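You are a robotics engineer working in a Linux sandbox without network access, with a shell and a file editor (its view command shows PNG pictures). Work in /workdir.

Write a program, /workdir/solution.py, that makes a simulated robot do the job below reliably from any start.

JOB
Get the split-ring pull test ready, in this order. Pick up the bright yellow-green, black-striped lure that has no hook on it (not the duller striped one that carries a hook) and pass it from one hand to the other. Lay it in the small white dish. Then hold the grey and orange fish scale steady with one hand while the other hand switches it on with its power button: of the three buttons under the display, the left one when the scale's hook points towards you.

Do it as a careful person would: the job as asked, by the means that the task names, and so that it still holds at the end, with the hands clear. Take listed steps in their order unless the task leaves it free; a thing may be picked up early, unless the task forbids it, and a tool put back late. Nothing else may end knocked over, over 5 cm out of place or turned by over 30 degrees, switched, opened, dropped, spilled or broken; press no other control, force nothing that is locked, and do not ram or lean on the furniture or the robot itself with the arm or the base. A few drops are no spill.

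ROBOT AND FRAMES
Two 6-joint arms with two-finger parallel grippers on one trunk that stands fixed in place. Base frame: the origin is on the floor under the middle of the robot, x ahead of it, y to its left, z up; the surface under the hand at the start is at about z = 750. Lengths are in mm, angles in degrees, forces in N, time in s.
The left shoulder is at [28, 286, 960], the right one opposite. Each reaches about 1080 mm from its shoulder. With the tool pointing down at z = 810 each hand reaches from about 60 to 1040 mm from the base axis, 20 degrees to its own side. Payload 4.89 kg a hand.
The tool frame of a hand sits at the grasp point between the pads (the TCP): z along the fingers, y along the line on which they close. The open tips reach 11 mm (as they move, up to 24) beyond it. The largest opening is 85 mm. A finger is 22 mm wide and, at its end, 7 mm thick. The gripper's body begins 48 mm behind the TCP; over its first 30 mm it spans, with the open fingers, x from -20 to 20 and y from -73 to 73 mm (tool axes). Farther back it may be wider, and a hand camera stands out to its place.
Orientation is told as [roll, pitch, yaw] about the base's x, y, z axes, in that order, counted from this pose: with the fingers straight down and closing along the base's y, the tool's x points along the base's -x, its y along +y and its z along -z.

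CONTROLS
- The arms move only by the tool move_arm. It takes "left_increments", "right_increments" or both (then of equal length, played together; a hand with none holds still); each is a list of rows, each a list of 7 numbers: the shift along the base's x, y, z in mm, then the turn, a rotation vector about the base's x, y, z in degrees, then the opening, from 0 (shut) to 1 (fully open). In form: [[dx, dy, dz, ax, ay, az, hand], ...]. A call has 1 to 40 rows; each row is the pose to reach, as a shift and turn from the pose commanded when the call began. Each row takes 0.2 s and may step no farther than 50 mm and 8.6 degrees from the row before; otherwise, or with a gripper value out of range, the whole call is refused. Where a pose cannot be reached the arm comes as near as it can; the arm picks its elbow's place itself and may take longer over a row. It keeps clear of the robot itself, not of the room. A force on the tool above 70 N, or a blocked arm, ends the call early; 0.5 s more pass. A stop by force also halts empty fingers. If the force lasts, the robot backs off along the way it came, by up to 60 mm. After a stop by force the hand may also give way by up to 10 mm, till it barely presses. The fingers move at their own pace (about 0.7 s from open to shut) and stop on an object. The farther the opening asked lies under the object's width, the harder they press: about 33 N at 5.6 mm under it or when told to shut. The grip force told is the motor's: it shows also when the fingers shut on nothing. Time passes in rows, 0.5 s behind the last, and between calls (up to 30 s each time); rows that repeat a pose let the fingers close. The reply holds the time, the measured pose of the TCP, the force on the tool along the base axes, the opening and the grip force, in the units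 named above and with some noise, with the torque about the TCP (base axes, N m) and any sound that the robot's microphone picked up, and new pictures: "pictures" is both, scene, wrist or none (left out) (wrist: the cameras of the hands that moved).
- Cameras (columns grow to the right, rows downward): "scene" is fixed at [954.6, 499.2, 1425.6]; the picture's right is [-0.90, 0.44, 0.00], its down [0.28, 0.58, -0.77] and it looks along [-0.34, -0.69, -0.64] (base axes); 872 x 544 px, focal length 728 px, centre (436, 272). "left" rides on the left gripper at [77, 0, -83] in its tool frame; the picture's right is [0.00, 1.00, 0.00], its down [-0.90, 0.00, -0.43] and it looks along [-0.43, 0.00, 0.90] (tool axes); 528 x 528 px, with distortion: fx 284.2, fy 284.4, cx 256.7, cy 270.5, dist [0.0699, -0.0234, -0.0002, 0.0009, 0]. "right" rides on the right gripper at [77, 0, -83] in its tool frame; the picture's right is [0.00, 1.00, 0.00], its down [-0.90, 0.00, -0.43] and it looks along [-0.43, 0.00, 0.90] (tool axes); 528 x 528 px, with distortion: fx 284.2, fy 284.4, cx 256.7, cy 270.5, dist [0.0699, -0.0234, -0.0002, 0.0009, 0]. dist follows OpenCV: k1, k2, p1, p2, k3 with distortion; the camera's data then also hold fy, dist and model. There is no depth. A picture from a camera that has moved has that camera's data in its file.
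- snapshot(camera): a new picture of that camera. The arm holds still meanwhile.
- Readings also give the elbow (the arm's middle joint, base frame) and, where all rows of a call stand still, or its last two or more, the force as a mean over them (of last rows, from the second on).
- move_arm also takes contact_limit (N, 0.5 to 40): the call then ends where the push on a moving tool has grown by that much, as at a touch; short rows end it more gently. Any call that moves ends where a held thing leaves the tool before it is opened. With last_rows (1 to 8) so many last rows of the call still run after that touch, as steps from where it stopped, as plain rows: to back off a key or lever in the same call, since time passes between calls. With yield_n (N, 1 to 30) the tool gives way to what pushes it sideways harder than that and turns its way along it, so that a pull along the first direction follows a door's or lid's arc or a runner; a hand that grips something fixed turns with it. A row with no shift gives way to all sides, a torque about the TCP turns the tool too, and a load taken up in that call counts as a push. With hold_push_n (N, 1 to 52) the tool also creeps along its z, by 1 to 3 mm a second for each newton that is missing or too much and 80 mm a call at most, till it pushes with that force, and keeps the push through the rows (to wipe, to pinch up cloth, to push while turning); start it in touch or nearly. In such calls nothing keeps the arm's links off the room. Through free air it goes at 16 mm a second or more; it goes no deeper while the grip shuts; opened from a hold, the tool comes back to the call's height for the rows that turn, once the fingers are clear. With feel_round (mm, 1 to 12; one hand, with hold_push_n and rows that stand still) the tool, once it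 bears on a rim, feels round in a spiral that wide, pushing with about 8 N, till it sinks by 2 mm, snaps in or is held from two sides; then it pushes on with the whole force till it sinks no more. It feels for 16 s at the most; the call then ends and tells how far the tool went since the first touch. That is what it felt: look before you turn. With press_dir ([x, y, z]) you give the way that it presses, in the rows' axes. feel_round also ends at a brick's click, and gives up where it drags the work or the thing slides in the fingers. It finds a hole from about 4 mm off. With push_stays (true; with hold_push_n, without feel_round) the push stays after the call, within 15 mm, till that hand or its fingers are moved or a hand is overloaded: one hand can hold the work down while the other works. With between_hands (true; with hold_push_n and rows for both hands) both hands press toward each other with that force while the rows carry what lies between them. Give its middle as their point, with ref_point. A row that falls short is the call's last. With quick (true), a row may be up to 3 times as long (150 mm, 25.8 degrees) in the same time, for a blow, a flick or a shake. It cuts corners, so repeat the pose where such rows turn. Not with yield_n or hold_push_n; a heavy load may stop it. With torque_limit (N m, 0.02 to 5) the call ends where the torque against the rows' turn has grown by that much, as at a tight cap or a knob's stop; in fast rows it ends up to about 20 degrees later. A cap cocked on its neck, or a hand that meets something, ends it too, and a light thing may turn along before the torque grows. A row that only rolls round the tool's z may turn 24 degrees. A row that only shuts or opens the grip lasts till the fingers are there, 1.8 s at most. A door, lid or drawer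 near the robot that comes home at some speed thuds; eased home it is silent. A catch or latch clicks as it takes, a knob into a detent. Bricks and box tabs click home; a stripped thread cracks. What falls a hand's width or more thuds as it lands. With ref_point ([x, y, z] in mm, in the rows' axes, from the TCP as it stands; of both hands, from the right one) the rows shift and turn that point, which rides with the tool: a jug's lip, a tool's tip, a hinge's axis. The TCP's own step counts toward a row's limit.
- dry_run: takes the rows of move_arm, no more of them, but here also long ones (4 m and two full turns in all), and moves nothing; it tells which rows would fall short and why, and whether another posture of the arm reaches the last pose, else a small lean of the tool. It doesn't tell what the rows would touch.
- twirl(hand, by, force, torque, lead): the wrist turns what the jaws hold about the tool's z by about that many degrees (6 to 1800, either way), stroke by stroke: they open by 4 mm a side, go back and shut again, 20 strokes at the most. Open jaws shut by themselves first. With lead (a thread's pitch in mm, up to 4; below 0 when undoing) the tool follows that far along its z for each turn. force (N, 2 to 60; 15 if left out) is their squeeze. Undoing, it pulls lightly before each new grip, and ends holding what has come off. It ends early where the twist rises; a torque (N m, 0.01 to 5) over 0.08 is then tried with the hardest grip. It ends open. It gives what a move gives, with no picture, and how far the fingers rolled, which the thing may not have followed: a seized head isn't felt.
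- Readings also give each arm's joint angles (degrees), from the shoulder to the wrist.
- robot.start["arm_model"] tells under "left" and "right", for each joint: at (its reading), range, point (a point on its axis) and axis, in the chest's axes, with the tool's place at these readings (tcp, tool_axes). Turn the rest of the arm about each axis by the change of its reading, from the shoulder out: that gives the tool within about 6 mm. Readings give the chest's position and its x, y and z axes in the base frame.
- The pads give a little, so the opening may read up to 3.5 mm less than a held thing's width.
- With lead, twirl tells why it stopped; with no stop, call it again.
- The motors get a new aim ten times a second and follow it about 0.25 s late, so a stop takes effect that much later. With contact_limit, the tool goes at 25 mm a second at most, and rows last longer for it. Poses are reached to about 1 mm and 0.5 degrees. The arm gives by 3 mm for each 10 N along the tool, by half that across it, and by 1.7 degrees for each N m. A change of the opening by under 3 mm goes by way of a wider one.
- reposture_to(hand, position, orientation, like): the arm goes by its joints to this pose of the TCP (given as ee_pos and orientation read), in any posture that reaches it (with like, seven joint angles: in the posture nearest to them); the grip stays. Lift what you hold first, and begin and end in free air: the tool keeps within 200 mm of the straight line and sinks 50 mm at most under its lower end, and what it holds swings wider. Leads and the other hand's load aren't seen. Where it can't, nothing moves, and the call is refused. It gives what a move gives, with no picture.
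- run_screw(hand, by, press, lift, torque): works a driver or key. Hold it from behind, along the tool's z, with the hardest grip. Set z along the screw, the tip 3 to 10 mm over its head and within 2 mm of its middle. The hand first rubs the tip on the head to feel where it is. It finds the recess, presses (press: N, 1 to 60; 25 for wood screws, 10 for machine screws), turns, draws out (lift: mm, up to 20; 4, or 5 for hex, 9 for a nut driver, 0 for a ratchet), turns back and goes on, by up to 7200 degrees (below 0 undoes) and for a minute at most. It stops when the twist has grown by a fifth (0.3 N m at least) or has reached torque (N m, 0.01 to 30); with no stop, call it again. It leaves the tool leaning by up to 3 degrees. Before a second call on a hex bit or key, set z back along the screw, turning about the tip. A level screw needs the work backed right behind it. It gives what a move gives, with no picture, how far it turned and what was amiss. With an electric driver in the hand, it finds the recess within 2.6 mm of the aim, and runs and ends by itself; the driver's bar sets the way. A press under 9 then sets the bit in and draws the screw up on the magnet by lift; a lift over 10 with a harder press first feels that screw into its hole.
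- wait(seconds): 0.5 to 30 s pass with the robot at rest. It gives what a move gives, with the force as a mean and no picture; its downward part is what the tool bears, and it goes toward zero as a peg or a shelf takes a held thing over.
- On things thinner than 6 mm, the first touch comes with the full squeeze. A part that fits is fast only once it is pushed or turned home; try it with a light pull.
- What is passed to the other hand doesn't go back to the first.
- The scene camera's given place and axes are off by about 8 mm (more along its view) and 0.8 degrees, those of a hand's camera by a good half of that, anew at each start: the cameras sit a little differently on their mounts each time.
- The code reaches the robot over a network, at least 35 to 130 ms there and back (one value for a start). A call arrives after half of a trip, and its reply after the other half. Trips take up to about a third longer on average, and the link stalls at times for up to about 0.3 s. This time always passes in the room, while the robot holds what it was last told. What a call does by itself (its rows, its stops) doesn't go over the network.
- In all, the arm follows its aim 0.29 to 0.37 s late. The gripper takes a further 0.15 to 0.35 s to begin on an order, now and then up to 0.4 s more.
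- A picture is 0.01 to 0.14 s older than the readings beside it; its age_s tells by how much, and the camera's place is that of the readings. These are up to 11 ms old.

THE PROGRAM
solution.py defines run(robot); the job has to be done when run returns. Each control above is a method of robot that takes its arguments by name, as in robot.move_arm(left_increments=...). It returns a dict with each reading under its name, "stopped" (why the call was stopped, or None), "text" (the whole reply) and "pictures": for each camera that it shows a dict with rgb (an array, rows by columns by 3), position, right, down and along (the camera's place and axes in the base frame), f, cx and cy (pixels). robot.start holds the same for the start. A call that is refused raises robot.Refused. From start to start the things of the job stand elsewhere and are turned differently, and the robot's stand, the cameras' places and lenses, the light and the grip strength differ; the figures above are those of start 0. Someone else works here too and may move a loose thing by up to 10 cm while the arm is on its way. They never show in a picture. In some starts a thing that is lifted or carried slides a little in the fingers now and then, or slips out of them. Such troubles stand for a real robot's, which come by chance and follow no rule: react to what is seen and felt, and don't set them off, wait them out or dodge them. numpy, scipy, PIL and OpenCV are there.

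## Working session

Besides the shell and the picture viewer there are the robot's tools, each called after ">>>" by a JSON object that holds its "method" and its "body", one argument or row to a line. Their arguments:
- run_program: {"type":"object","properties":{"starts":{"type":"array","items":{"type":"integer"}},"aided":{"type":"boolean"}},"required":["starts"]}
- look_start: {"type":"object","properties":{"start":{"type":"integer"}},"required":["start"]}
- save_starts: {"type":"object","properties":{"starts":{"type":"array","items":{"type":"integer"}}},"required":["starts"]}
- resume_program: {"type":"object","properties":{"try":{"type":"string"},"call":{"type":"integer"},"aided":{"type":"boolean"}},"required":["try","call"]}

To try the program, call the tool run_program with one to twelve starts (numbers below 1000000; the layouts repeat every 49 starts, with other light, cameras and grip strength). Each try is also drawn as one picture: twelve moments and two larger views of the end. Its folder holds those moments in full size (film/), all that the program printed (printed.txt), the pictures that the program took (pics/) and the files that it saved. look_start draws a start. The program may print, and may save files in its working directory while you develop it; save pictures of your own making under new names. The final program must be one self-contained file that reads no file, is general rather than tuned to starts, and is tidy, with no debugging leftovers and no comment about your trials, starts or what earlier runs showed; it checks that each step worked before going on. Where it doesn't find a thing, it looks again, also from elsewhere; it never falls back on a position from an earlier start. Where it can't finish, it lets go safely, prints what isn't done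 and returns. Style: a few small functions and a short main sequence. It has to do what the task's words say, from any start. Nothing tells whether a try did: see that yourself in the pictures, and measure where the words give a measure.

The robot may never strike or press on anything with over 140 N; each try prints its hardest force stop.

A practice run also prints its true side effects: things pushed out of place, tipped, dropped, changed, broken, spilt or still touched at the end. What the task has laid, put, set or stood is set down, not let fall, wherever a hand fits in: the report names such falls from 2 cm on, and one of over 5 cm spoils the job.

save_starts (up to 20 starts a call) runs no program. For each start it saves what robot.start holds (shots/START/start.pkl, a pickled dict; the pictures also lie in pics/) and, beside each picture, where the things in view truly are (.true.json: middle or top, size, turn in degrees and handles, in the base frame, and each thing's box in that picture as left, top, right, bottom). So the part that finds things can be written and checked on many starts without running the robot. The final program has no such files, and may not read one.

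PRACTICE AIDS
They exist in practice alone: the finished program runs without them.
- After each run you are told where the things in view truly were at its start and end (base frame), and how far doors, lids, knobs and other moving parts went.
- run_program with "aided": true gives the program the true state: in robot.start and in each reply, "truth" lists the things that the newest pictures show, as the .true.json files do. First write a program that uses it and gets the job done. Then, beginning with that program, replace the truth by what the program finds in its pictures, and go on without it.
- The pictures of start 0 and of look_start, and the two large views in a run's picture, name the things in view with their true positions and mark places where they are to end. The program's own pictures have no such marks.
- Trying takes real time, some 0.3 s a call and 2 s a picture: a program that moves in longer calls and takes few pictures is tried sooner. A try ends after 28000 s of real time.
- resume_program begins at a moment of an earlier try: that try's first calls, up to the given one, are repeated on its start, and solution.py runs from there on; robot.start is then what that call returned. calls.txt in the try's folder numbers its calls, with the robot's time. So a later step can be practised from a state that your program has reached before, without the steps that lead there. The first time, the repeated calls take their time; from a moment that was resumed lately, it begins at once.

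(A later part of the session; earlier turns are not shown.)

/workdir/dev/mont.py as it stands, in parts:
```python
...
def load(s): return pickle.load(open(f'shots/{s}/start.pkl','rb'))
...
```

View /workdir/dev/m0.png

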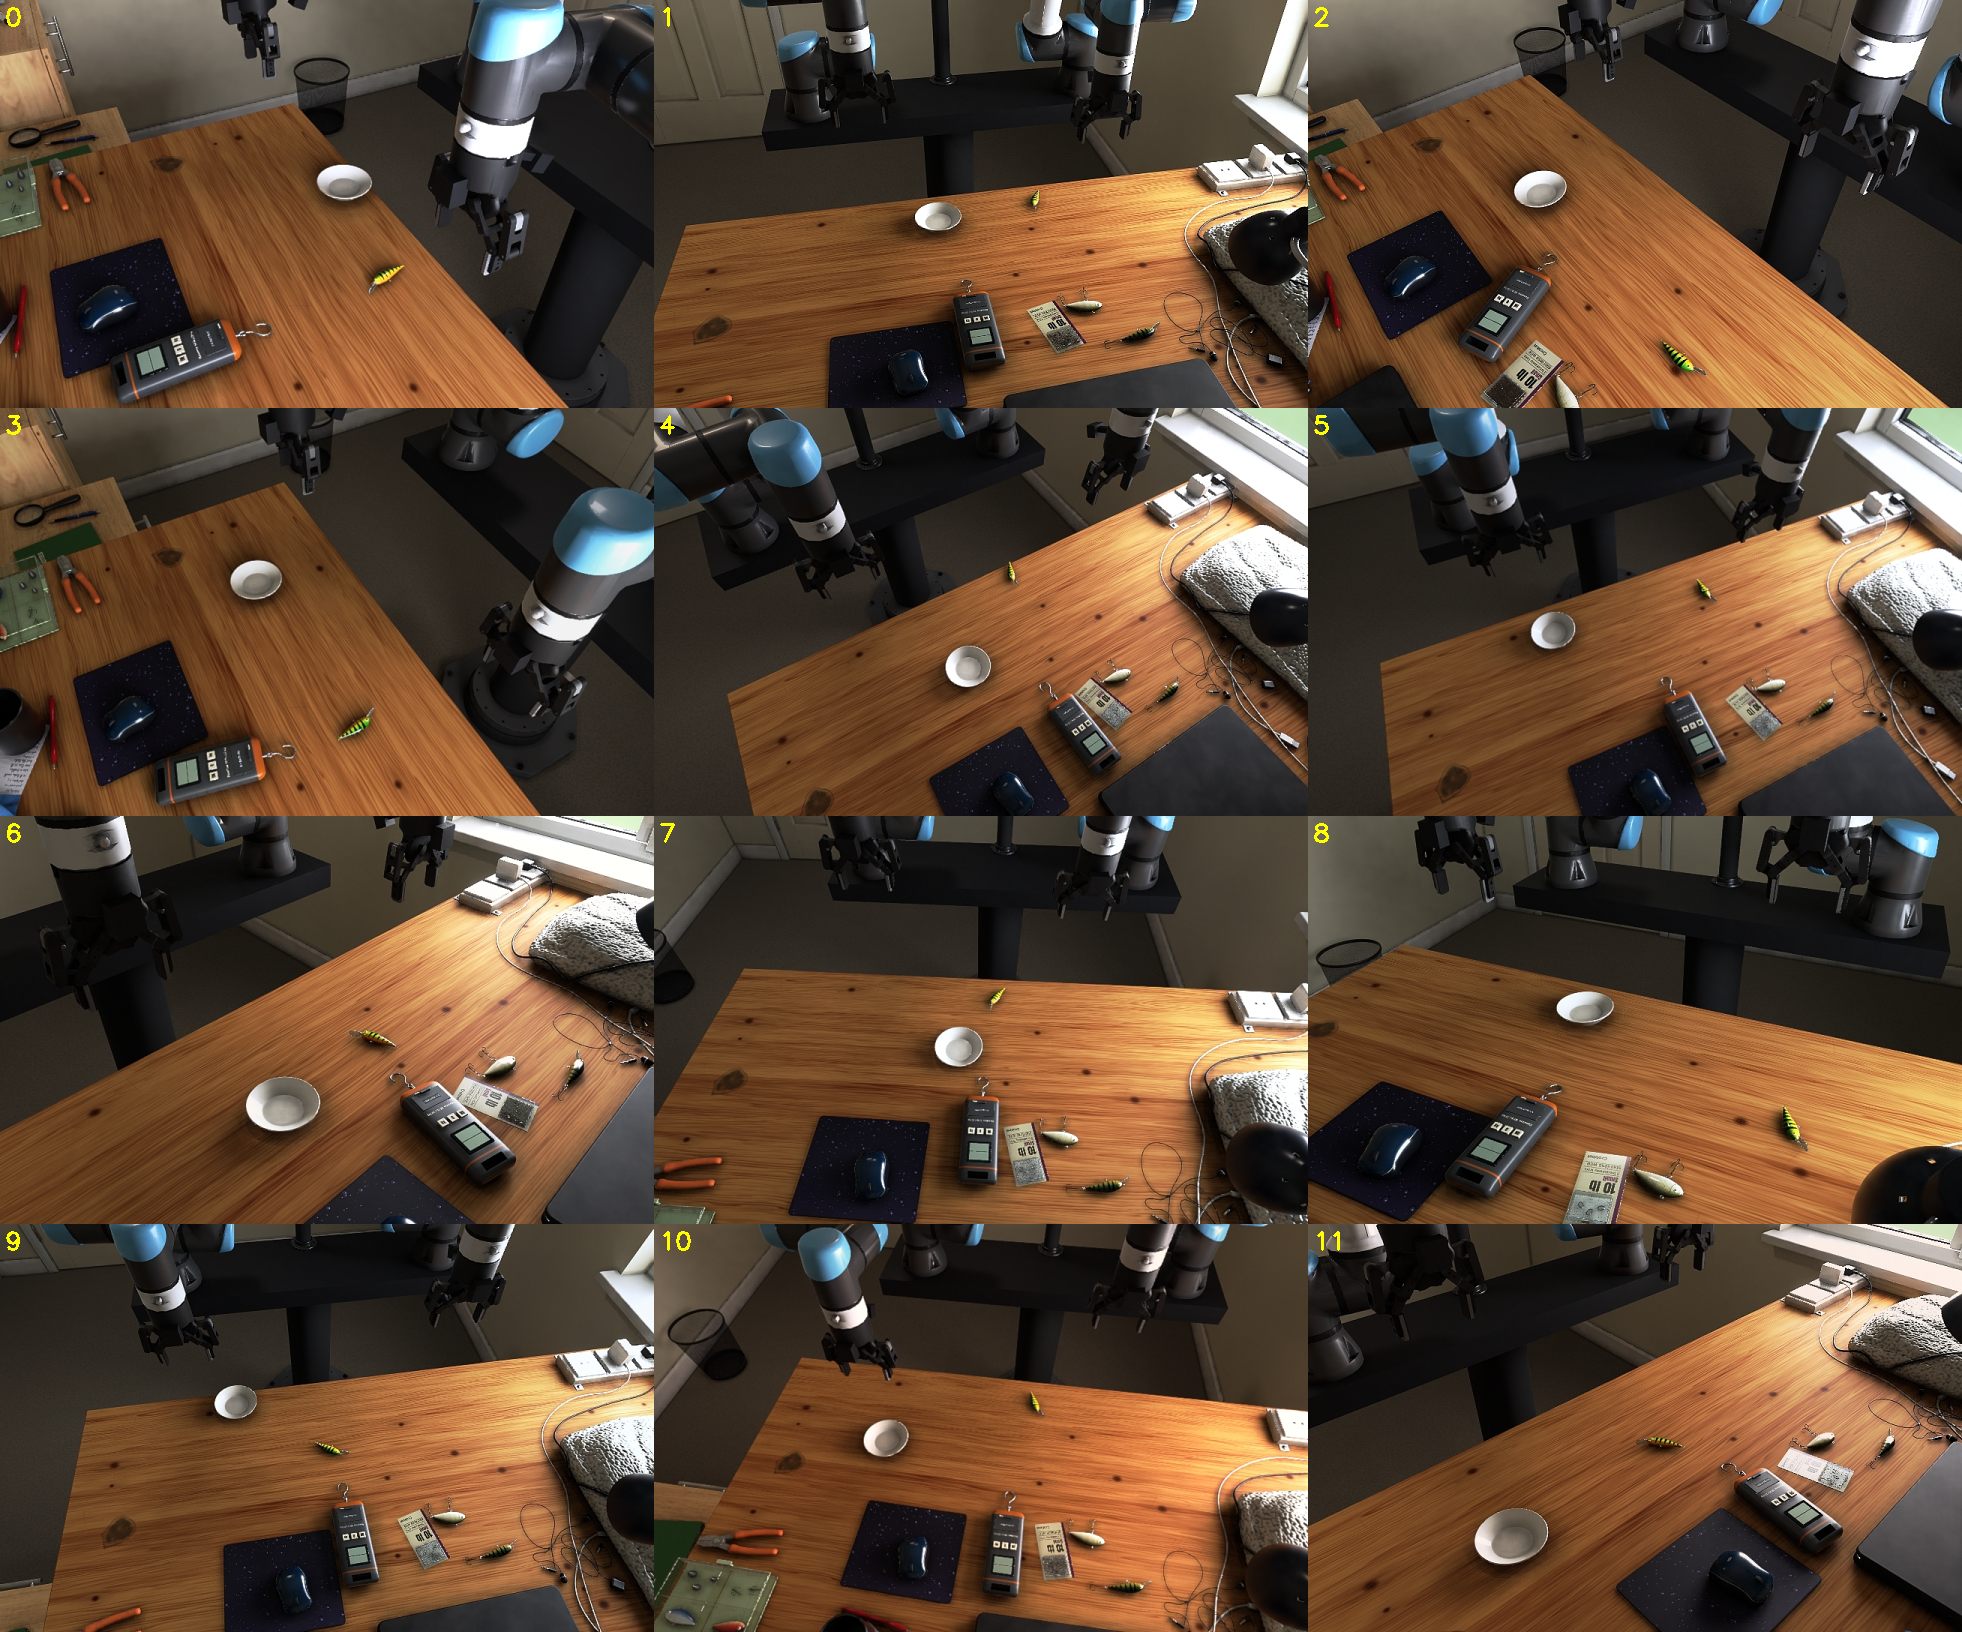

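View /workdir/dev/m2.png

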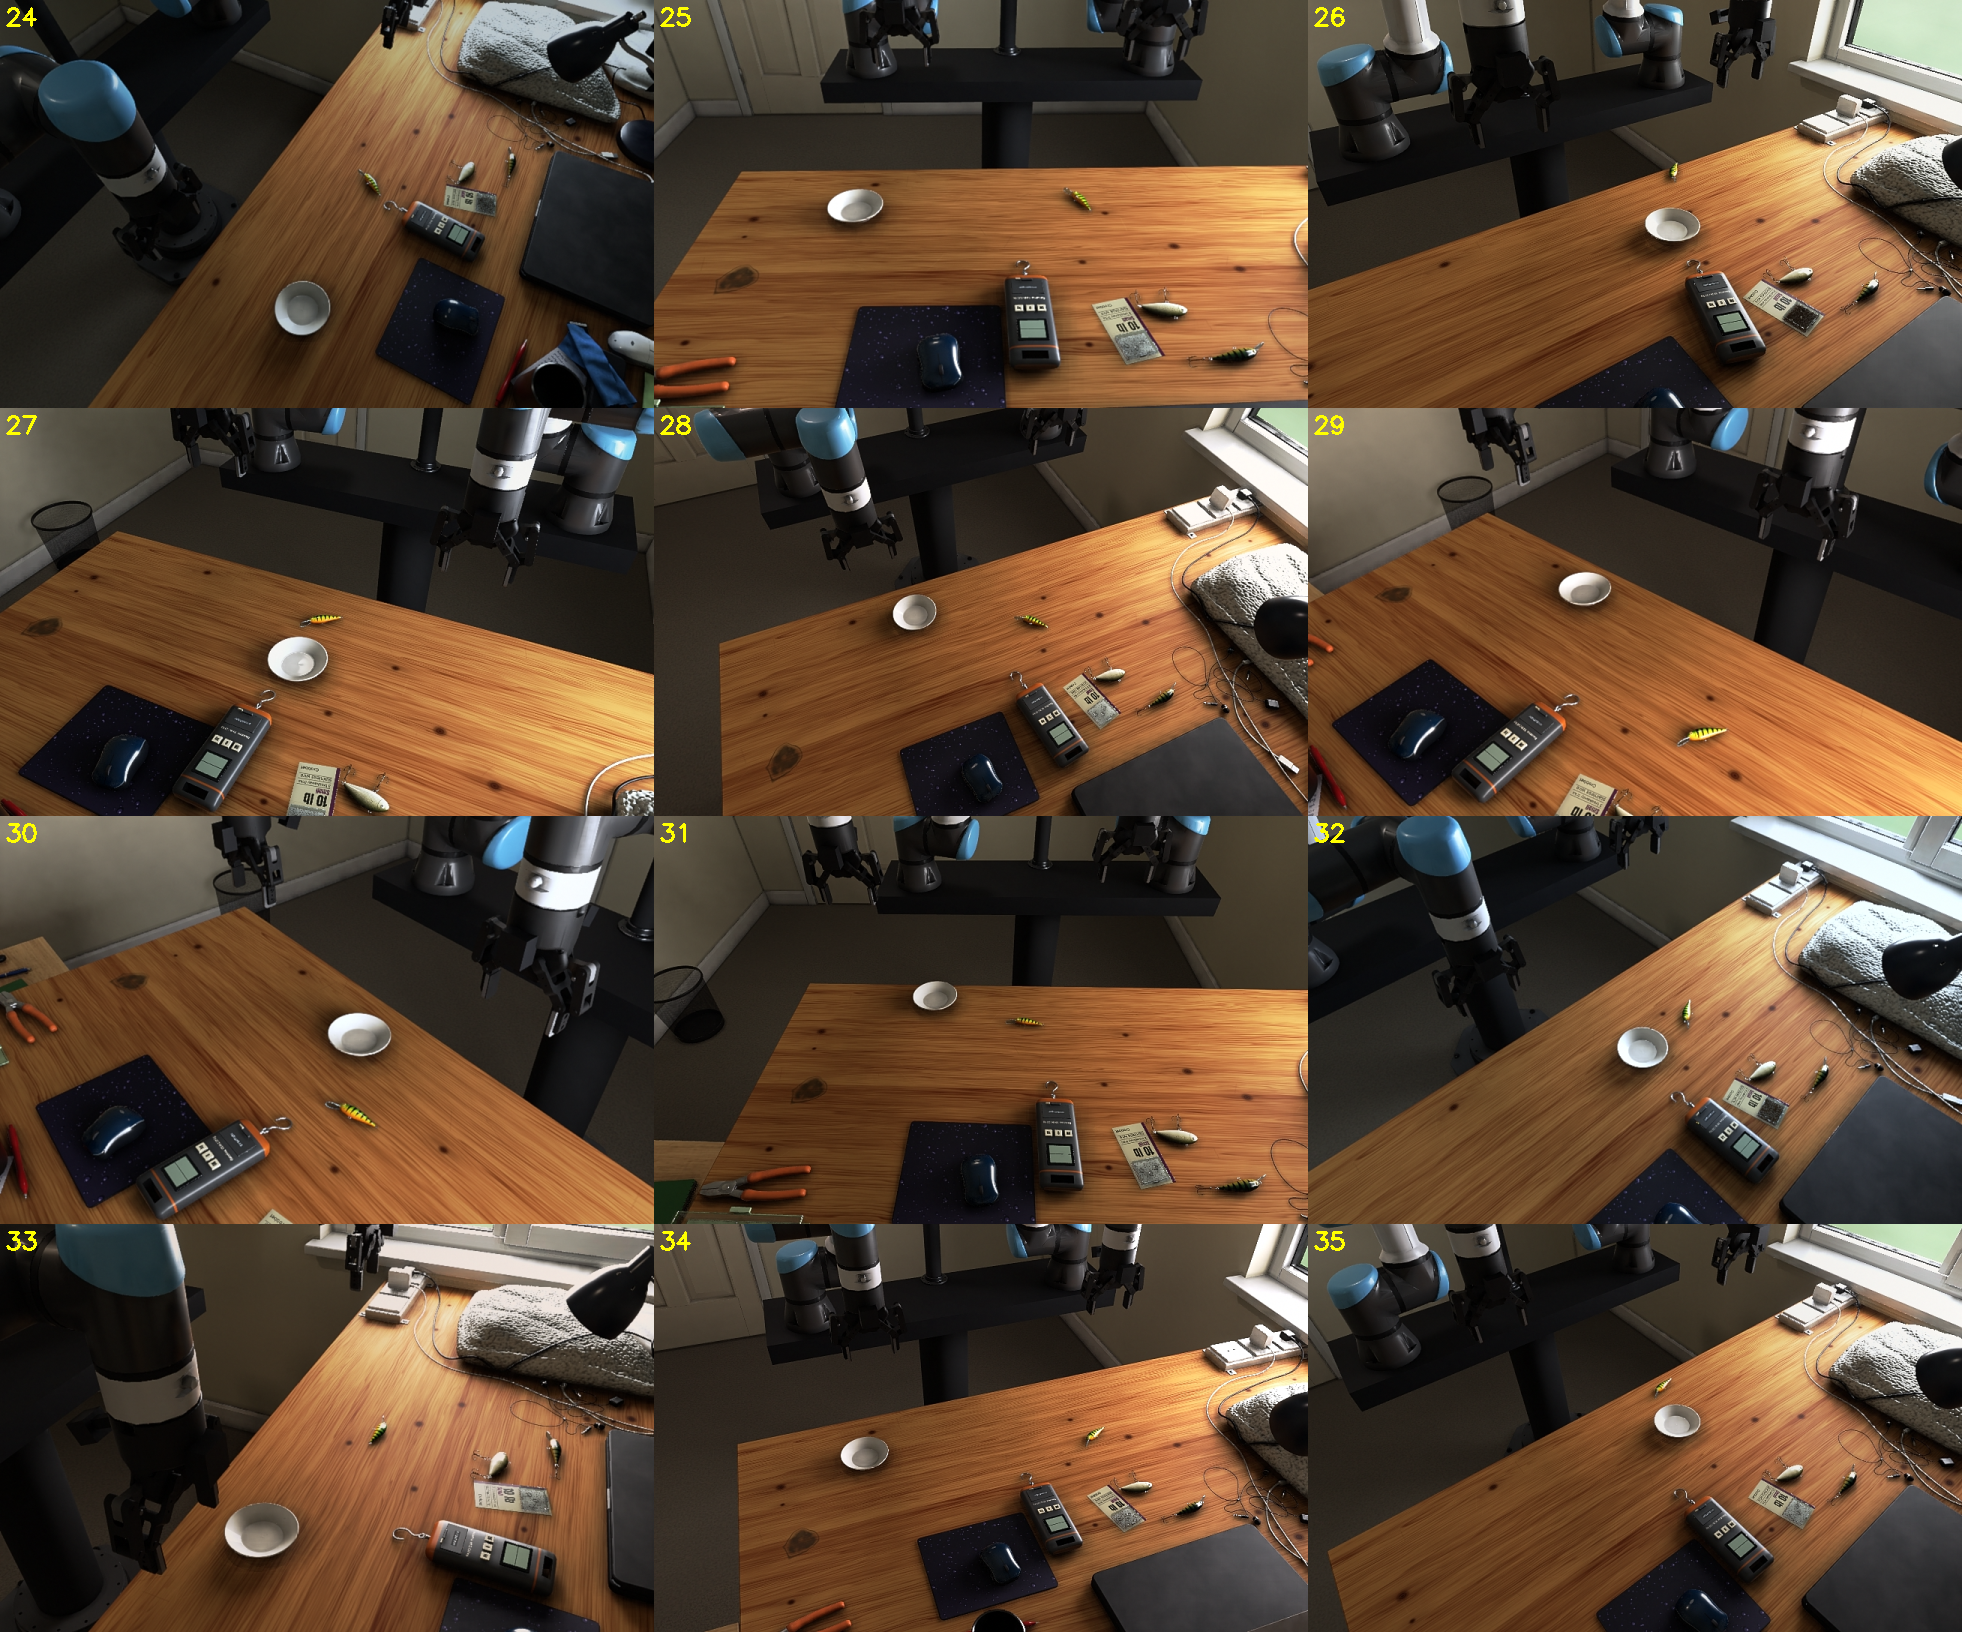

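```bash
cd /workdir; cat > dev/a1.py <<'E'
import pickle,json,numpy as np,cv2
from scipy.spatial.transform import Rotation as Rot
np.set_printoptions(precision=2,suppress=True,linewidth=200)
R0=np.diag([-1.,1,-1])
names={}
for s in range(49):
    d=pickle.load(open(f'shots/{s}/start.pkl','rb'))
    for c in ['scene','left','right']:
        for t in json.load(open(f'shots/{s}/pics/000_{c}.true.json'))['things']:
            names.setdefault(t['name'],{})[s]=t
    if s<8:
      for h in ['left','right']:
        p=d['pictures'][h]; R=Rot.from_euler('xyz',d[h+'_orientation'],degrees=True).as_matrix()@R0
        m=d['arm_model'][h]
        print(s,h,R.T@(p['position']-d[h+'_ee_pos']),R.T@p['along'],R.T@p['right'],p['f'],p['cx'],p['cy'],p['dist'],np.array(m['tcp'])+d['chest position']-d[h+'_ee_pos'],m['point'][0],d['chest position'])
for n,v in names.items():
    C=np.array([t['centre'] for t in v.values()])
    print(n,len(v),C.min(0),C.max(0),set(tuple(t.get('size',())) for t in v.values()))
ims=[]
for s in [0,6,8,13,25,30,33,48]:
    d=pickle.load(open(f'shots/{s}/start.pkl','rb'))
    T={t['name']:t for t in json.load(open(f'shots/{s}/pics/000_scene.true.json'))['things']}
    b=T['fish scale']['box']; cx,cy=(b[0]+b[2])//2,(b[1]+b[3])//2
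    im=cv2.getRectSubPix(d['pictures']['scene']['rgb'],(240,200),(cx,cy))
    ims.append(cv2.resize(im,None,fx=2,fy=2,interpolation=cv2.INTER_CUBIC)[:,:,::-1])
cv2.imwrite('dev/v.png',np.vstack([np.hstack(ims[:4]),np.hstack(ims[4:])]))
E
python3 dev/a1.py
```

```text
0 left [ 78.    0.  -83.2] [-0.43 -0.    0.9 ] [-0.  1. -0.] 284.2 256.7 270.5 [ 0.07 -0.02 -0.    0.    0.  ] [-0.4  0.   0.1] [60.0, 420.0, 0.0] [-0.2, 0.1, 960.1]
0 right [ 75.8   0.1 -82.8] [-0.43 -0.    0.9 ] [-0.  1. -0.] 284.2 256.7 270.5 [ 0.07 -0.02 -0.    0.    0.  ] [-0.2  0.2 -0.1] [60.0, -420.0, 0.0] [-0.2, 0.1, 960.1]
1 left [ 77.1  -1.1 -83.2] [-0.43  0.    0.9 ] [ 0.  1. -0.] 284.2 256.7 270.5 [ 0.07 -0.02 -0.    0.    0.  ] [-0.1 -0.1  0.1] [60.0, 420.0, 0.0] [0.1, -0.1, 960.2]
1 right [ 77.    1.3 -83.3] [-0.43  0.    0.9 ] [ 0.  1. -0.] 284.2 256.7 270.5 [ 0.07 -0.02 -0.    0.    0.  ] [0.2 0.1 0.3] [60.0, -420.0, 0.0] [0.1, -0.1, 960.2]
2 left [ 77.8   0.3 -82.9] [-0.43 -0.    0.9 ] [-0.  1.  0.] 284.2 256.7 270.5 [ 0.07 -0.02 -0.    0.    0.  ] [-0.2  0.3  0.2] [60.0, 420.0, 0.0] [0.0, 0.1, 960.1]
2 right [ 76.   -0.3 -83.1] [-0.43 -0.    0.9 ] [-0.  1.  0.] 284.2 256.7 270.5 [ 0.07 -0.02 -0.    0.    0.  ] [0.1 0.1 0.1] [60.0, -420.0, 0.0] [0.0, 0.1, 960.1]
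3 left [ 76.6  -0.7 -83.1] [-0.43 -0.    0.9 ] [-0.  1.  0.] 284.2 256.7 270.5 [ 0.07 -0.02 -0.    0.    0.  ] [ 0.  -0.1  0.1] [60.0, 420.0, 0.0] [-0.0, -0.2, 960.1]
3 right [ 77.3   1.  -82.9] [-0.43 -0.    0.9 ] [-0.  1.  0.] 284.2 256.7 270.5 [ 0.07 -0.02 -0.    0.    0.  ] [ 0.2 -0.1  0. ] [60.0, -420.0, 0.0] [-0.0, -0.2, 960.1]
4 left [ 75.9  -0.3 -83.3] [-0.43 -0.    0.9 ] [-0.  1. -0.] 284.2 256.7 270.5 [ 0.07 -0.02 -0.    0.    0.  ] [-0.1  0.   0. ] [60.0, 420.0, 0.0] [-0.1, -0.1, 960.0]
4 right [ 78.    0.3 -83.2] [-0.43  0.    0.9 ] [-0.  1. -0.] 284.2 256.7 270.5 [ 0.07 -0.02 -0.    0.    0.  ] [-0.2  0.   0.1] [60.0, -420.0, 0.0] [-0.1, -0.1, 960.0]
5 left [ 75.9  -0.1 -83.1] [-0.43 -0.    0.9 ] [0. 1. 0.] 284.2 256.7 270.5 [ 0.07 -0.02 -0.    0.    0.  ] [-0.1 -0.1  0.1] [60.0, 420.0, 0.0] [-0.1, -0.1, 960.1]
5 right [ 77.9   0.  -82.9] [-0.43 -0.    0.9 ] [-0.  1.  0.] 284.2 256.7 270.5 [ 0.07 -0.02 -0.    0.    0.  ] [ 0.   0.  -0.1] [60.0, -420.0, 0.0] [-0.1, -0.1, 960.1]
6 left [ 77.9   0.2 -83.1] [-0.43 -0.    0.9 ] [-0.  1.  0.] 284.2 256.7 270.5 [ 0.07 -0.02 -0.    0.    0.  ] [0.  0.5 0.2] [60.0, 420.0, 0.0] [-0.1, 0.3, 960.1]
6 right [ 75.7   0.2 -83.1] [-0.43 -0.    0.9 ] [-0.  1. -0.] 284.2 256.7 270.5 [ 0.07 -0.02 -0.    0.    0.  ] [0.  0.5 0.2] [60.0, -420.0, 0.0] [-0.1, 0.3, 960.1]
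7 left [ 76.2  -0.7 -83.2] [-0.43 -0.    0.9 ] [-0.  1.  0.] 284.2 256.7 270.5 [ 0.07 -0.02 -0.    0.    0.  ] [0.1 0.2 0. ] [60.0, 420.0, 0.0] [0.0, -0.0, 960.0]
7 right [ 77.7   0.8 -83.1] [-0.43 -0.    0.9 ] [-0.  1.  0.] 284.2 256.7 270.5 [ 0.07 -0.02 -0.    0.    0.  ] [0.  0.1 0.1] [60.0, -420.0, 0.0] [0.0, -0.0, 960.0]
lime lure 49 [478. -82. 756.] [795. 349. 756.] {(90.0, 24.0, 13.0)}
trinket dish 49 [ 522. -375.  762.] [792.  60. 762.] {(110.0, 110.0, 24.0)}
fish scale 49 [882. -85. 764.] [1044.   77.  764.] {(72.0, 175.0, 29.0)}
scale power button 49 [882. -68. 780.] [1045.   94.  780.] {()}
scale hook 40 [765. -83. 757.] [929.  94. 757.] {()}
load stem 21 [800. -84. 764.] [963.  85. 764.] {()}
treble hook 37 [850.  96. 757.] [1029.  246.  758.] {(24.0, 18.0, 16.0)}
battery lid catch 6 [836. -99. 778.] [936.  39. 778.] {()}
battery lid 26 [830. -85. 778.] [993.  78. 778.] {()}
shad lure 28 [884. 131. 757.] [984. 231. 757.] {(77.0, 35.0, 13.0)}
scale zero button 10 [876. -85. 780.] [998.  15. 780.] {()}
scale unit button 11 [ 870. -103.  780.] [998.  -2. 780.] {()}
small link pack 10 [917.  65. 754.] [1017.  166.  754.] {(64.0, 118.0, 9.0)}
charging cord 10 [860. 465. 755.] [960. 565. 755.] {()}
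earphone lead 10 [942. 326. 751.] [1042.  426.  751.] {()}
scale ring 14 [790. -84. 764.] [953.  87. 764.] {()}
perch lure 5 [971. 216. 757.] [1021.  316.  757.] {(96.0, 25.0, 13.0)}
lamp shade 6 [1014.  399.  999.] [1114.  499.  999.] {()}
left earbud cord 2 [1006.  379.  753.] [1006.  429.  753.] {()}
link pack lid 4 [953.  70. 760.] [1003.  170.  760.] {()}
mouse pad 9 [ 959. -245.  751.] [1059. -195.  751.] {(230.0, 190.0, 3.0)}
computer mouse 8 [ 978. -223.  771.] [1078. -173.  771.] {(63.0, 87.0, 37.0)}
scroll wheel 3 [1052. -219.  774.] [1101. -169.  774.] {()}
pliers 1 [1043. -602.  758.] [1043. -602.  758.] {(173.0, 40.0, 16.0)}
earbud 1 [985. 487. 756.] [985. 487. 756.] {(20.0, 12.0, 12.0)}
```

View /workdir/dev/v.png

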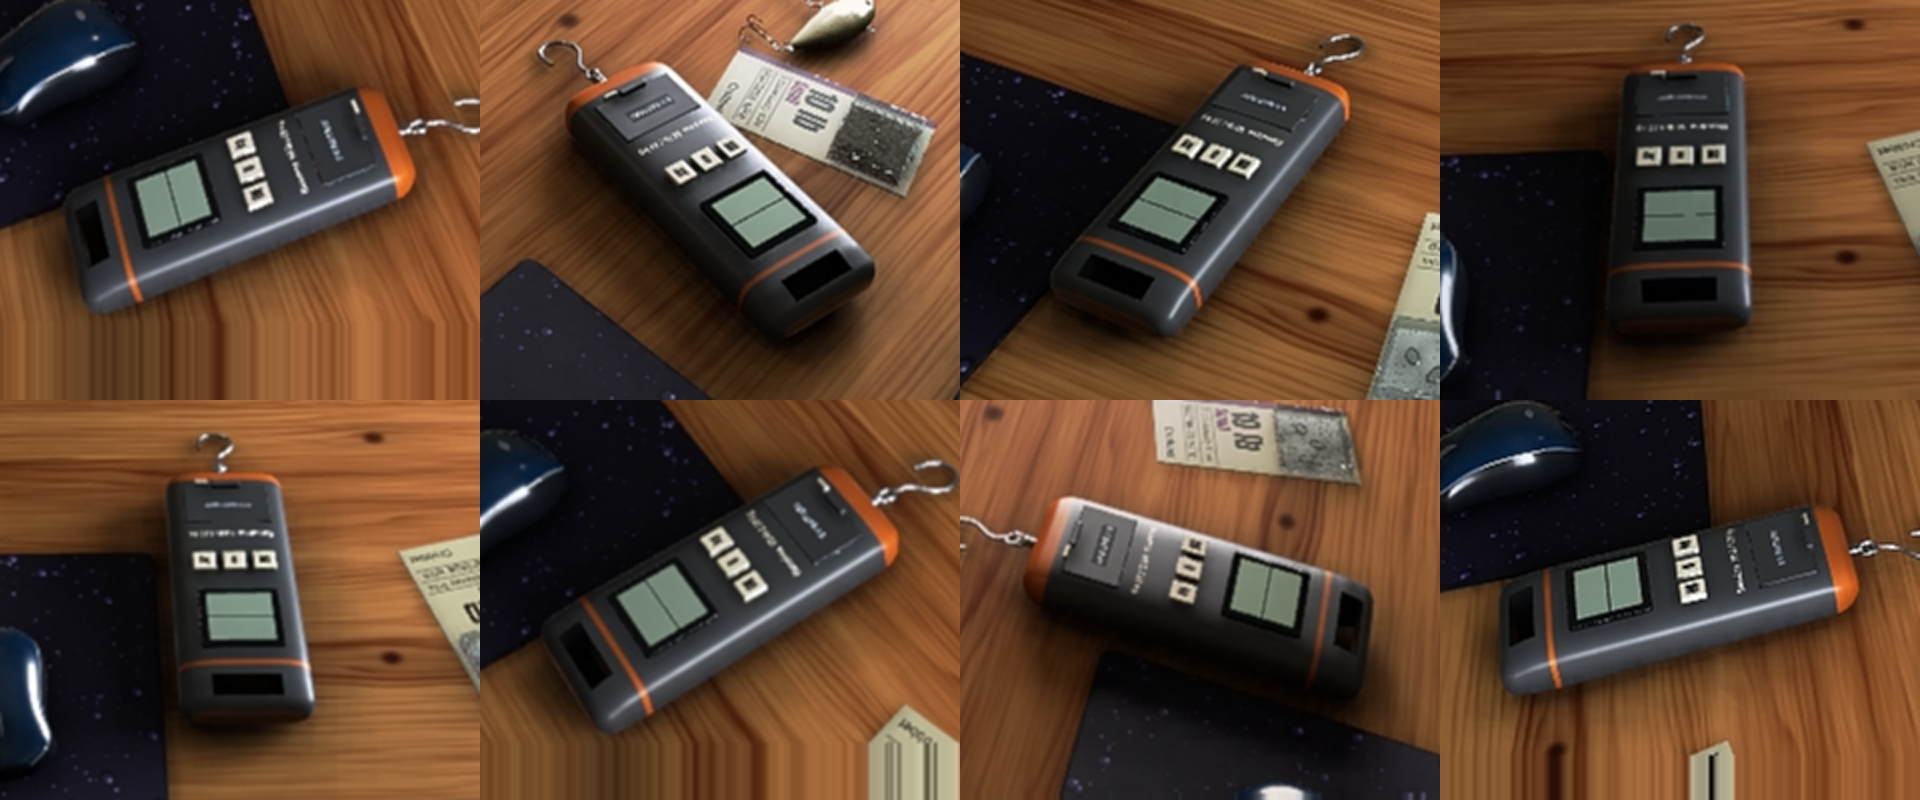

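```bash
cd /workdir; cat > dev/lib0.py <<'E'
import numpy as np, cv2, pickle
from scipy.spatial.transform import Rotation as Rot
np.set_printoptions(precision=1,suppress=True,linewidth=200)
DOWN=np.diag([-1.,1,-1])
def rot(axis,deg):
    a=np.array(axis,float); return Rot.from_rotvec(a/np.linalg.norm(a)*np.radians(deg)).as_matrix()
def aim(yaw=0,tilt=0,roll=0):
    return rot([0,0,1],yaw)@rot([0,1,0],-tilt)@DOWN@rot([0,0,1],roll)
class Bot:
    def __init__(s,robot):
        s.robot=robot; s.r=robot.start; s.grip={h:s.r[h+'_finger_gap']/85 for h in('left','right')}; s.log=[]
        for h in s.grip: s.grip[h]=min(1,max(0,s.grip[h]))
    def pose(s,h):
        return np.array(s.r[h+'_ee_pos'],float),Rot.from_euler('xyz',s.r[h+'_orientation'],degrees=True).as_matrix()@DOWN
    def rows(s,goals,step=40,turn=8,hold=0):
        D={};n=1
        for h,(p,R,g) in goals.items():
            p0,R0=s.pose(h); d=np.array(p)-p0; w=Rot.from_matrix(R@R0.T).as_rotvec(degrees=True)
            D[h]=(d,w,s.grip[h] if g is None else g); n=max(n,int(np.ceil(np.linalg.norm(d)/step)),int(np.ceil(np.linalg.norm(w)/turn)))
        fr=[(i+1)/n for i in range(n)]+[1]*hold
        return {h+'_increments':[[*map(float,d*f),*map(float,w*f),float(g)] for f in fr] for h,(d,w,g) in D.items()}
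    def go(s,goals,step=40,turn=8,hold=0,tag='',**kw):
        rows=s.rows(goals,step,turn,hold)
        for h,(p,R,g) in goals.items():
            if g is not None: s.grip[h]=g
        s.r=s.robot.move_arm(**rows,**kw); s.log.append(s.r)
        print('--',tag,'t',s.r['t'],'stopped',s.r['stopped'])
        for h,(p,R,g) in goals.items():
            p1,R1=s.pose(h)
            print('  ',h,p1,'err',p1-p,Rot.from_matrix(R1@R.T).as_rotvec(degrees=True),'gap',s.r[h+'_finger_gap'],'F',s.r[h+'_force'],'q',s.r[h+'_joint angles'])
        return s.r
    def dry(s,goals,**kw):
        r=s.robot.dry_run(**s.rows(goals,**kw)); print('DRY',{k:v for k,v in r.items()}); return r
    def save(s): pickle.dump(s.log,open('log.pkl','wb'))
def truth(r): return {t['name']:t for t in r['truth']}
E
cat dev/lib0.py > solution.py; cat >> solution.py <<'E'
def run(robot):
    b=Bot(robot); print(type(robot.start['truth']))
    T=truth(robot.start); L=np.array(T['lime lure']['centre']); S=np.array(T['fish scale']['centre']); D=np.array(T['trinket dish']['centre'])
    r=b.go({'left':(L+[0,0,100],aim(11),1),'right':(D+[20,-60,120],aim(0),1)},pictures='wrist',tag='over')
    print(r['text'])
    b.go({'left':(L+[0,0,40],aim(11),1)},pictures='wrist',tag='low')
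    b.go({'left':(L+[0,0,60],aim(101),0)},hold=4,pictures='wrist',tag='closed')
    b.go({'left':([650,300,950],aim(0),1),'right':([850,-20,880],aim(0,10),1)},pictures='both',tag='scale')
    b.go({'right':([900,15,840],aim(0,10),1)},pictures='wrist',tag='scale2')
    b.dry({'right':([1100,15,840],aim(0,10),1)})
    b.go({'right':([700,-140,950],aim(0,0),1)},tag='back')
    b.go({'left':([700,200,950],aim(0,0),0),'right':([700,-20,900],aim(90,45),1)},pictures='both',tag='look at left')
    b.go({'left':([700,200,950],aim(90,0),0)},pictures='both',tag='look at left')
    b.go({'right':([700,-20,900],aim(90,60),1)},pictures='both',tag='look at left')
    b.go({'left':([700,200,950],aim(0,0),0.3)},pictures='both',tag='look at left')
    b.save()
E
```

```text
(no output)
```

>>> {"method": "run_program", "body": {
  "starts": [0],
  "aided": true
}}

```text
start 0: the program ran to its end; ended at 25 s after 11 calls; force stops 0; side effects: none; picture: runs/004_start0/film.png
truly, at the start (base frame, mm): lime lure middle [603.0, 8.0, 756.0], turned -169.0 degrees; trinket dish middle [554.0, -232.0, 762.0], turned 150.0 degrees; fish scale middle [955.0, 15.0, 764.0], turned -91.0 degrees; scale power button middle [949.0, 33.0, 780.0], slid to -0.0 (shut 0.0, open 2.0); scale hook middle [831.0, 17.0, 757.0], turned to -0.1 degrees (shut -100.0, open 100.0); load stem middle [868.0, 16.0, 764.0], slid to -0.0 (shut -1.0, open 6.0); treble hook middle [908.0, 196.0, 757.0], turned 175.0 degrees; treble hook middle [900.0, 246.0, 757.0], turned 170.0 degrees; battery lid catch middle [886.0, 1.0, 778.0], turned to -0.0 degrees (shut 0.0, open 30.0); battery lid middle [900.0, 16.0, 778.0], turned to -0.0 degrees (shut 0.0, open 120.0); shad lure middle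 [934.0, 231.0, 757.0], turned -99.0 degrees; scale zero button middle [948.0, 15.0, 780.0], slid to -0.0 (shut 0.0, open 2.0); scale unit button middle [948.0, -2.0, 780.0], slid to -0.0 (shut 0.0, open 2.0); small link pack middle [967.0, 166.0, 754.0], turned -77.0 degrees
truly, at the end (base frame, mm): lime lure middle [603.0, 8.0, 756.0], turned -169.0 degrees; trinket dish middle [554.0, -232.0, 762.0], turned 150.0 degrees; fish scale middle [955.0, 15.0, 764.0], turned -91.0 degrees; scale power button middle [949.0, 33.0, 780.0], slid to -0.0 (shut 0.0, open 2.0); scale hook middle [831.0, 17.0, 757.0], turned to -0.1 degrees (shut -100.0, open 100.0); scale ring middle [857.0, 16.0, 764.0], turned to 15.1 degrees (shut -100.0, open 100.0); load stem middle [868.0, 16.0, 764.0], slid to -0.0 (shut -1.0, open 6.0); battery lid catch middle [886.0, 1.0, 778.0], turned to -0.0 degrees (shut 0.0, open 30.0); battery lid middle [900.0, 16.0, 778.0], turned to -0.0 degrees (shut 0.0, open 120.0); scale unit button middle [948.0, -2.0, 780.0], slid to -0.0 (shut 0.0, open 2.0); scale zero button middle [948.0, 15.0, 780.0], slid to -0.0 (shut 0.0, open 2.0); treble hook middle [900.0, 246.0, 757.0], turned 170.0 degrees; treble hook middle [908.0, 196.0, 757.0], turned 175.0 degrees; shad lure middle [934.0, 231.0, 757.0], turned -99.0 degrees; small link pack middle [967.0, 166.0, 754.0], turned -77.0 degrees; link pack lid middle [1003.0, 171.0, 760.0], turned to -0.0 degrees (shut 0.0, open 170.0)
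truly, parts that move: scale power button slides from 0 (shut) to 2 (open) mm: -0 at the start, -0 to -0 on the way, -0 at the end; scale hook turns from -100 (shut) to 100 (open) degrees: -0.1 at the start, -0.1 to -0.1 on the way, -0.1 at the end; load stem slides from -1 (shut) to 6 (open) mm: -0 at the start, -0 to -0 on the way, -0 at the end; battery lid catch turns from 0 (shut) to 30 (open) degrees: -0 at the start, -0 to -0 on the way, -0 at the end; battery lid turns from 0 (shut) to 120 (open) degrees: -0 at the start, -0 to -0 on the way, -0 at the end; scale zero button slides from 0 (shut) to 2 (open) mm: -0 at the start, -0 to -0 on the way, -0 at the end; scale unit button slides from 0 (shut) to 2 (open) mm: -0 at the start, -0 to -0 on the way, -0 at the end; scale ring turns from -100 (shut) to 100 (open) degrees: 15.1 at the start, 15.1 to 15.1 on the way, 15.1 at the end
, 'now': -0.0, 'shut_open': [0.0, 2.0]}, {'name': 'scale unit button', 'centre': [948.0, -2.0, 780.0], 'moves': 'slides', 'axis': [0.0, 0.0, -1.0], 'now': -0.0, 'shut_open': [0.0, 2.0]}, {'name': 'load stem', 'centre': [868.0, 16.0, 764.0], 'moves': 'slides', 'axis': [-1.0, 0.01, 0.0], 'now': -0.0, 'shut_open': [-1.0, 6.0]}, {'name': 'scale ring', 'centre': [857.0, 16.0, 764.0], 'moves': 'turns', 'axis': [-0.01, -1.0, 0.0], 'pivot': [860.0, 16.0, 764.0], 'now': 15.1, 'shut_open': [-100.0, 100.0]}, {'name': 'scale hook', 'centre': [831.0, 17.0, 757.0], 'moves': 'turns', 'axis': [-0.26, 0.0, 0.97], 'pivot': [855.0, 16.0, 763.0], 'now': -0.1, 'shut_open': [-100.0, 100.0]}, {'name': 'small link pack', 'centre': [967.0, 166.0, 754.0], 'size': [64.0, 118.0, 9.0], 'yaw': -77.0, 'tilt': 0, 'foot_top_z': [750.0, 759.0]}, {'name': 'treble hook', 'centre': [908.0, 196.0, 757.0], 'size': [24.0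, 18.0, 16.0], 'yaw': 175.0, 'tilt': 2, 'foot_top_z': [749.0, 765.0]}, {'name': 'computer mouse', 'centre': [1028.0, -123.0, 771.0], 'size': [63.0, 87.0, 37.0], 'yaw': -80.0, 'tilt': 3, 'foot_top_z': [751.0, 791.0]}, {'name': 'link pack lid', 'centre': [1003.0, 171.0, 760.0], 'handles': [[1024.0, 176.0, 760.0]], 'moves': 'turns', 'axis': [0.23, -0.97, 0.0], 'pivot': [981.0, 166.0, 760.0], 'now': -0.0, 'shut_open': [0.0, 170.0]}, {'name': 'small breakaway link', 'centre': [1005.0, 171.0, 753.0], 'size': [11.0, 7.0, 1.0], 'yaw': -7.0, 'tilt': 0, 'foot_top_z': [752.0, 753.0]}], 'pictures': {}}
-- back t 14.0 stopped None
   right [ 699.9 -140.2  949.1] err [-0.1 -0.2 -0.9] [ 0.2 -0.4  0. ] gap 85.3 F [-0.5, 0.5, 0.8] q [12.6, 30.6, 0.0, 79.7, 110.7, 89.9, 12.6]
-- look at left t 17.4 stopped None
   left [699.2 198.9 950.8] err [-0.8 -1.1  0.8] [ 0.   0.  -0.1] gap 0.0 F [-0.9, -0.3, 0.4] q [7.7, 27.8, 0.0, 83.6, 111.4, 90.0, 7.6]
   right [701.8 -19.7 901.2] err [1.8 0.3 1.2] [-0.3 -0.2 -0.3] gap 85.3 F [-0.7, -1.2, 0.6] q [8.4, 37.3, 0.0, 90.3, 136.4, 46.0, -77.9]
-- look at left t 20.6 stopped None
   left [699.9 200.7 950.3] err [-0.1  0.7  0.3] [-0.2  0.2 -0. ] gap 0.0 F [-0.2, -0.3, -0.9] q [7.4, 27.9, 0.0, 83.5, 111.2, 89.8, 97.4]
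-- look at left t 21.8 stopped None
   right [700.  -20.6 900.1] err [ 0.  -0.6  0.1] [-0.5  0.   0. ] gap 85.3 F [-0.7, 0.3, -0.4] q [5.1, 40.5, 0.0, 94.1, 143.2, 30.9, -80.0]
-- look at left t 25.0 stopped None
   left [699.6 200.3 949.6] err [-0.4  0.3 -0.4] [-0.2 -0.2 -0.1] gap 26.0 F [-0.2, 1.1, -0.8] q [7.5, 27.7, 0.0, 84.0, 112.0, 89.9, 7.4]
```

```bash
cd /workdir; ls -R runs/004_start0 | head -70; cut -c1-400 runs/004_start0/printed.txt | head -50; cat runs/004_start0/calls.txt | cut -c1-200
cat > dev/tile.py <<'E'
import sys,cv2,numpy as np,os
def tile(files,cols=3,h=528,out='dev/v.png'):
    ims=[]
    for f in files:
        im=cv2.imread(f) if isinstance(f,str) else f
        im=cv2.resize(im,(int(im.shape[1]*h/im.shape[0]),h),interpolation=cv2.INTER_AREA if h<im.shape[0] else cv2.INTER_CUBIC)
        if isinstance(f,str): cv2.putText(im,os.path.basename(f)[:-4],(5,18),0,0.6,(0,255,255),2)
        ims.append(im)
    rows=[np.hstack(ims[i:i+cols]) for i in range(0,len(ims),cols)]
    W=max(r.shape[1] for r in rows)
    cv2.imwrite(out,np.vstack([np.pad(r,((0,0),(0,W-r.shape[1]),(0,0))) for r in rows]))
if __name__=='__main__': tile(sys.argv[3:],int(sys.argv[1]),int(sys.argv[2]))
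E
```

```text
runs/004_start0:
calls.txt
film
film.png
log.pkl
pics
printed.txt
solution.py

runs/004_start0/film:
00_0s.png
01_7s.png
02_7s.png
03_11s.png
04_17s.png
05_17s.png
06_21s.png
07_21s.png
08_22s.png
09_25s.png
10_25s.png
11_25s.png

runs/004_start0/pics:
000_left.json
000_left.png
000_right.json
000_right.png
000_scene.json
000_scene.png
001_left.json
001_left.png
001_right.json
001_right.png
002_left.json
002_left.png
003_left.json
003_left.png
005_left.json
005_left.png
005_right.json
005_right.png
005_scene.json
005_scene.png
006_right.json
006_right.png
009_left.json
009_left.png
009_right.json
009_right.png
009_scene.json
009_scene.png
010_left.json
010_left.png
010_scene.json
010_scene.png
011_right.json
011_right.png
011_scene.json
011_scene.png
012_left.json
012_left.png
012_scene.json
012_scene.png
<class 'list'>
-- over t 2.0 stopped None
   left [603.2   6.9 855.6] err [ 0.2 -1.1 -0.4] [-0.1 -0.  -0.1] gap 85.1 F [0.6, -0.5, 0.4] q [25.9, 34.3, 0.0, 88.6, 123.0, 89.9, 36.8]
   right [ 573.7 -292.6  881.9] err [-0.3 -0.6 -0.1] [0. 0. 0.] gap 85.3 F [-0.6, -0.6, -0.5] q [-0.7, 14.7, 0.0, 114.4, 129.1, 90.0, -0.7]
t: 2.0
left_ee_pos: [603.2, 6.9, 855.6]
left_orientation: [-0.1, 0.0, 10.9]
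left_force: [0.6, -0.5, 0.4]
left_moment: [0.0, 0.02, 0.01]
left_finger_gap: 85.1
left_gripper_force: 0.0
left_joint angles: [25.9, 34.3, 0.0, 88.6, 123.0, 89.9, 36.8]
left_elbow: [272.3, 309.3, 1310.8]
right_ee_pos: [573.7, -292.6, 881.9]
right_orientation: [0.0, 0.0, 0.0]
right_force: [-0.6, -0.6, -0.5]
right_moment: [0.04, 0.03, 0.0]
right_finger_gap: 85.3
right_gripper_force: 0.1
right_joint angles: [-0.7, 14.7, 0.0, 114.4, 129.1, 90.0, -0.7]
right_elbow: [168.7, -415.9, 1370.2]
left joints allow a turn about the tool's z of: [210.0, -130.0]
right joints allow a turn about the tool's z of: [170.0, -170.0]
chest position: [-0.2, 0.1, 960.1]
chest axes: [[1.0, -0.0001, 0.0], [0.0001, 1.0, 0.0], [0.0, 0.0, 1.0]]
-- low t 3.2 stopped None
   left [602.2   8.4 796.6] err [-0.8  0.4  0.6] [ 0.   0.  -0.1] gap 85.1 F [-0.1, 0.3, -0.5] q [25.8, 38.9, 0.0, 91.0, 130.0, 90.0, 36.7]
-- closed t 7.2 stopped None
   left [602.6   8.6 816. ] err [-0.4  0.6  0. ] [ 0.  -0.1  0. ] gap 0.2 F [0.5, 0.7, -0.8] q [25.8, 37.3, 0.0, 90.5, 127.8, 90.0, 126.9]
-- scale t 10.5 stopped None
   left [651.2 300.4 949.5] err [ 1.2  0.4 -0.5] [-0.2 -0.1  0.3] gap 85.3 F [0.0, 0.4, 0.5] q [-1.4, 18.5, 0.0, 97.4, 116.0, 89.8, -1.2]
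   right [850.1 -19.3 879.3] err [ 0.1  0.7 -0.7] [-0.1  0.2  0.1] gap 85.3 F [0.2, 0.5, -0.4] q [19.1, 57.3, 0.0, 45.6, 112.2, 93.3, 18.7]
-- scale2 t 11.7 stopped None
   right [898.5  15.3 840.5] err [-1.5  0.3  0.5] [ 0.  -0.2  0.1] gap 85.3 F [-0.4, 0.5, -0.6] q [20.2, 73.3, 0.0, 19.6, 102.5, 93.5, 19.8]
DRY {'stopped': None, 'text': 'right hand would fall short: row 1, 2, 3, 4, 5, 6 (row 1: joint 3 at its end (1 is at the shoulder); short by 19.0 mm and 0.0 degrees; no clear posture reaches the last pose from here)', 'right hand would fall short': 'row 1, 2, 3, 4, 5, 6 (row 1: joint 3 at its end (1 is at the shoulder); short by 19.0 mm and 0.0 degrees; no clear posture reaches the last pose from 
-- back t 14.0 stopped None
   right [ 699.9 -140.2  949.1] err [-0.1 -0.2 -0.9] [ 0.2 -0.4  0. ] gap 85.3 F [-0.5, 0.5, 0.8] q [12.6, 30.6, 0.0, 79.7, 110.7, 89.9, 12.6]
-- look at left t 17.4 stopped None
   left [699.2 198.9 950.8] err [-0.8 -1.1  0.8] [ 0.   0.  -0.1] gap 0.0 F [-0.9, -0.3, 0.4] q [7.7, 27.8, 0.0, 83.6, 111.4, 90.0, 7.6]
   right [701.8 -19.7 901.2] err [1.8 0.3 1.2] [-0.3 -0.2 -0.3] gap 85.3 F [-0.7, -1.2, 0.6] q [8.4, 37.3, 0.0, 90.3, 136.4, 46.0, -77.9]
-- look at left t 20.6 stopped None
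   left [699.9 200.7 950.3] err [-0.1  0.7  0.3] [-0.2  0.2 -0. ] gap 0.0 F [-0.2, -0.3, -0.9] q [7.4, 27.9, 0.0, 83.5, 111.2, 89.8, 97.4]
-- look at left t 21.8 stopped None
   right [700.  -20.6 900.1] err [ 0.  -0.6  0.1] [-0.5  0.   0. ] gap 85.3 F [-0.7, 0.3, -0.4] q [5.1, 40.5, 0.0, 94.1, 143.2, 30.9, -80.0]
-- look at left t 25.0 stopped None
   left [699.6 200.3 949.6] err [-0.4  0.3 -0.4] [-0.2 -0.2 -0.1] gap 26.0 F [-0.2, 1.1, -0.8] q [7.5, 27.7, 0.0, 84.0, 112.0, 89.9, 7.4]
1 2.0 s move_arm
2 3.2 s move_arm
3 7.2 s move_arm
4 10.5 s move_arm
5 11.7 s move_arm
6 11.8 s dry_run
7 14.0 s move_arm
8 17.4 s move_arm
9 20.6 s move_arm
10 21.8 s move_arm
11 25.0 s move_arm
```

```bash
cd /workdir; P=runs/004_start0/pics; python3 dev/tile.py 3 600 $P/001_left.png $P/002_left.png $P/003_left.png $P/001_right.png $P/005_right.png $P/006_right.png $P/009_right.png $P/011_right.png $P/012_left.png; cp dev/v.png dev/v1.png; python3 dev/tile.py 2 544 $P/005_scene.png $P/009_scene.png $P/010_scene.png $P/012_scene.png
```

```text
(no output)
```

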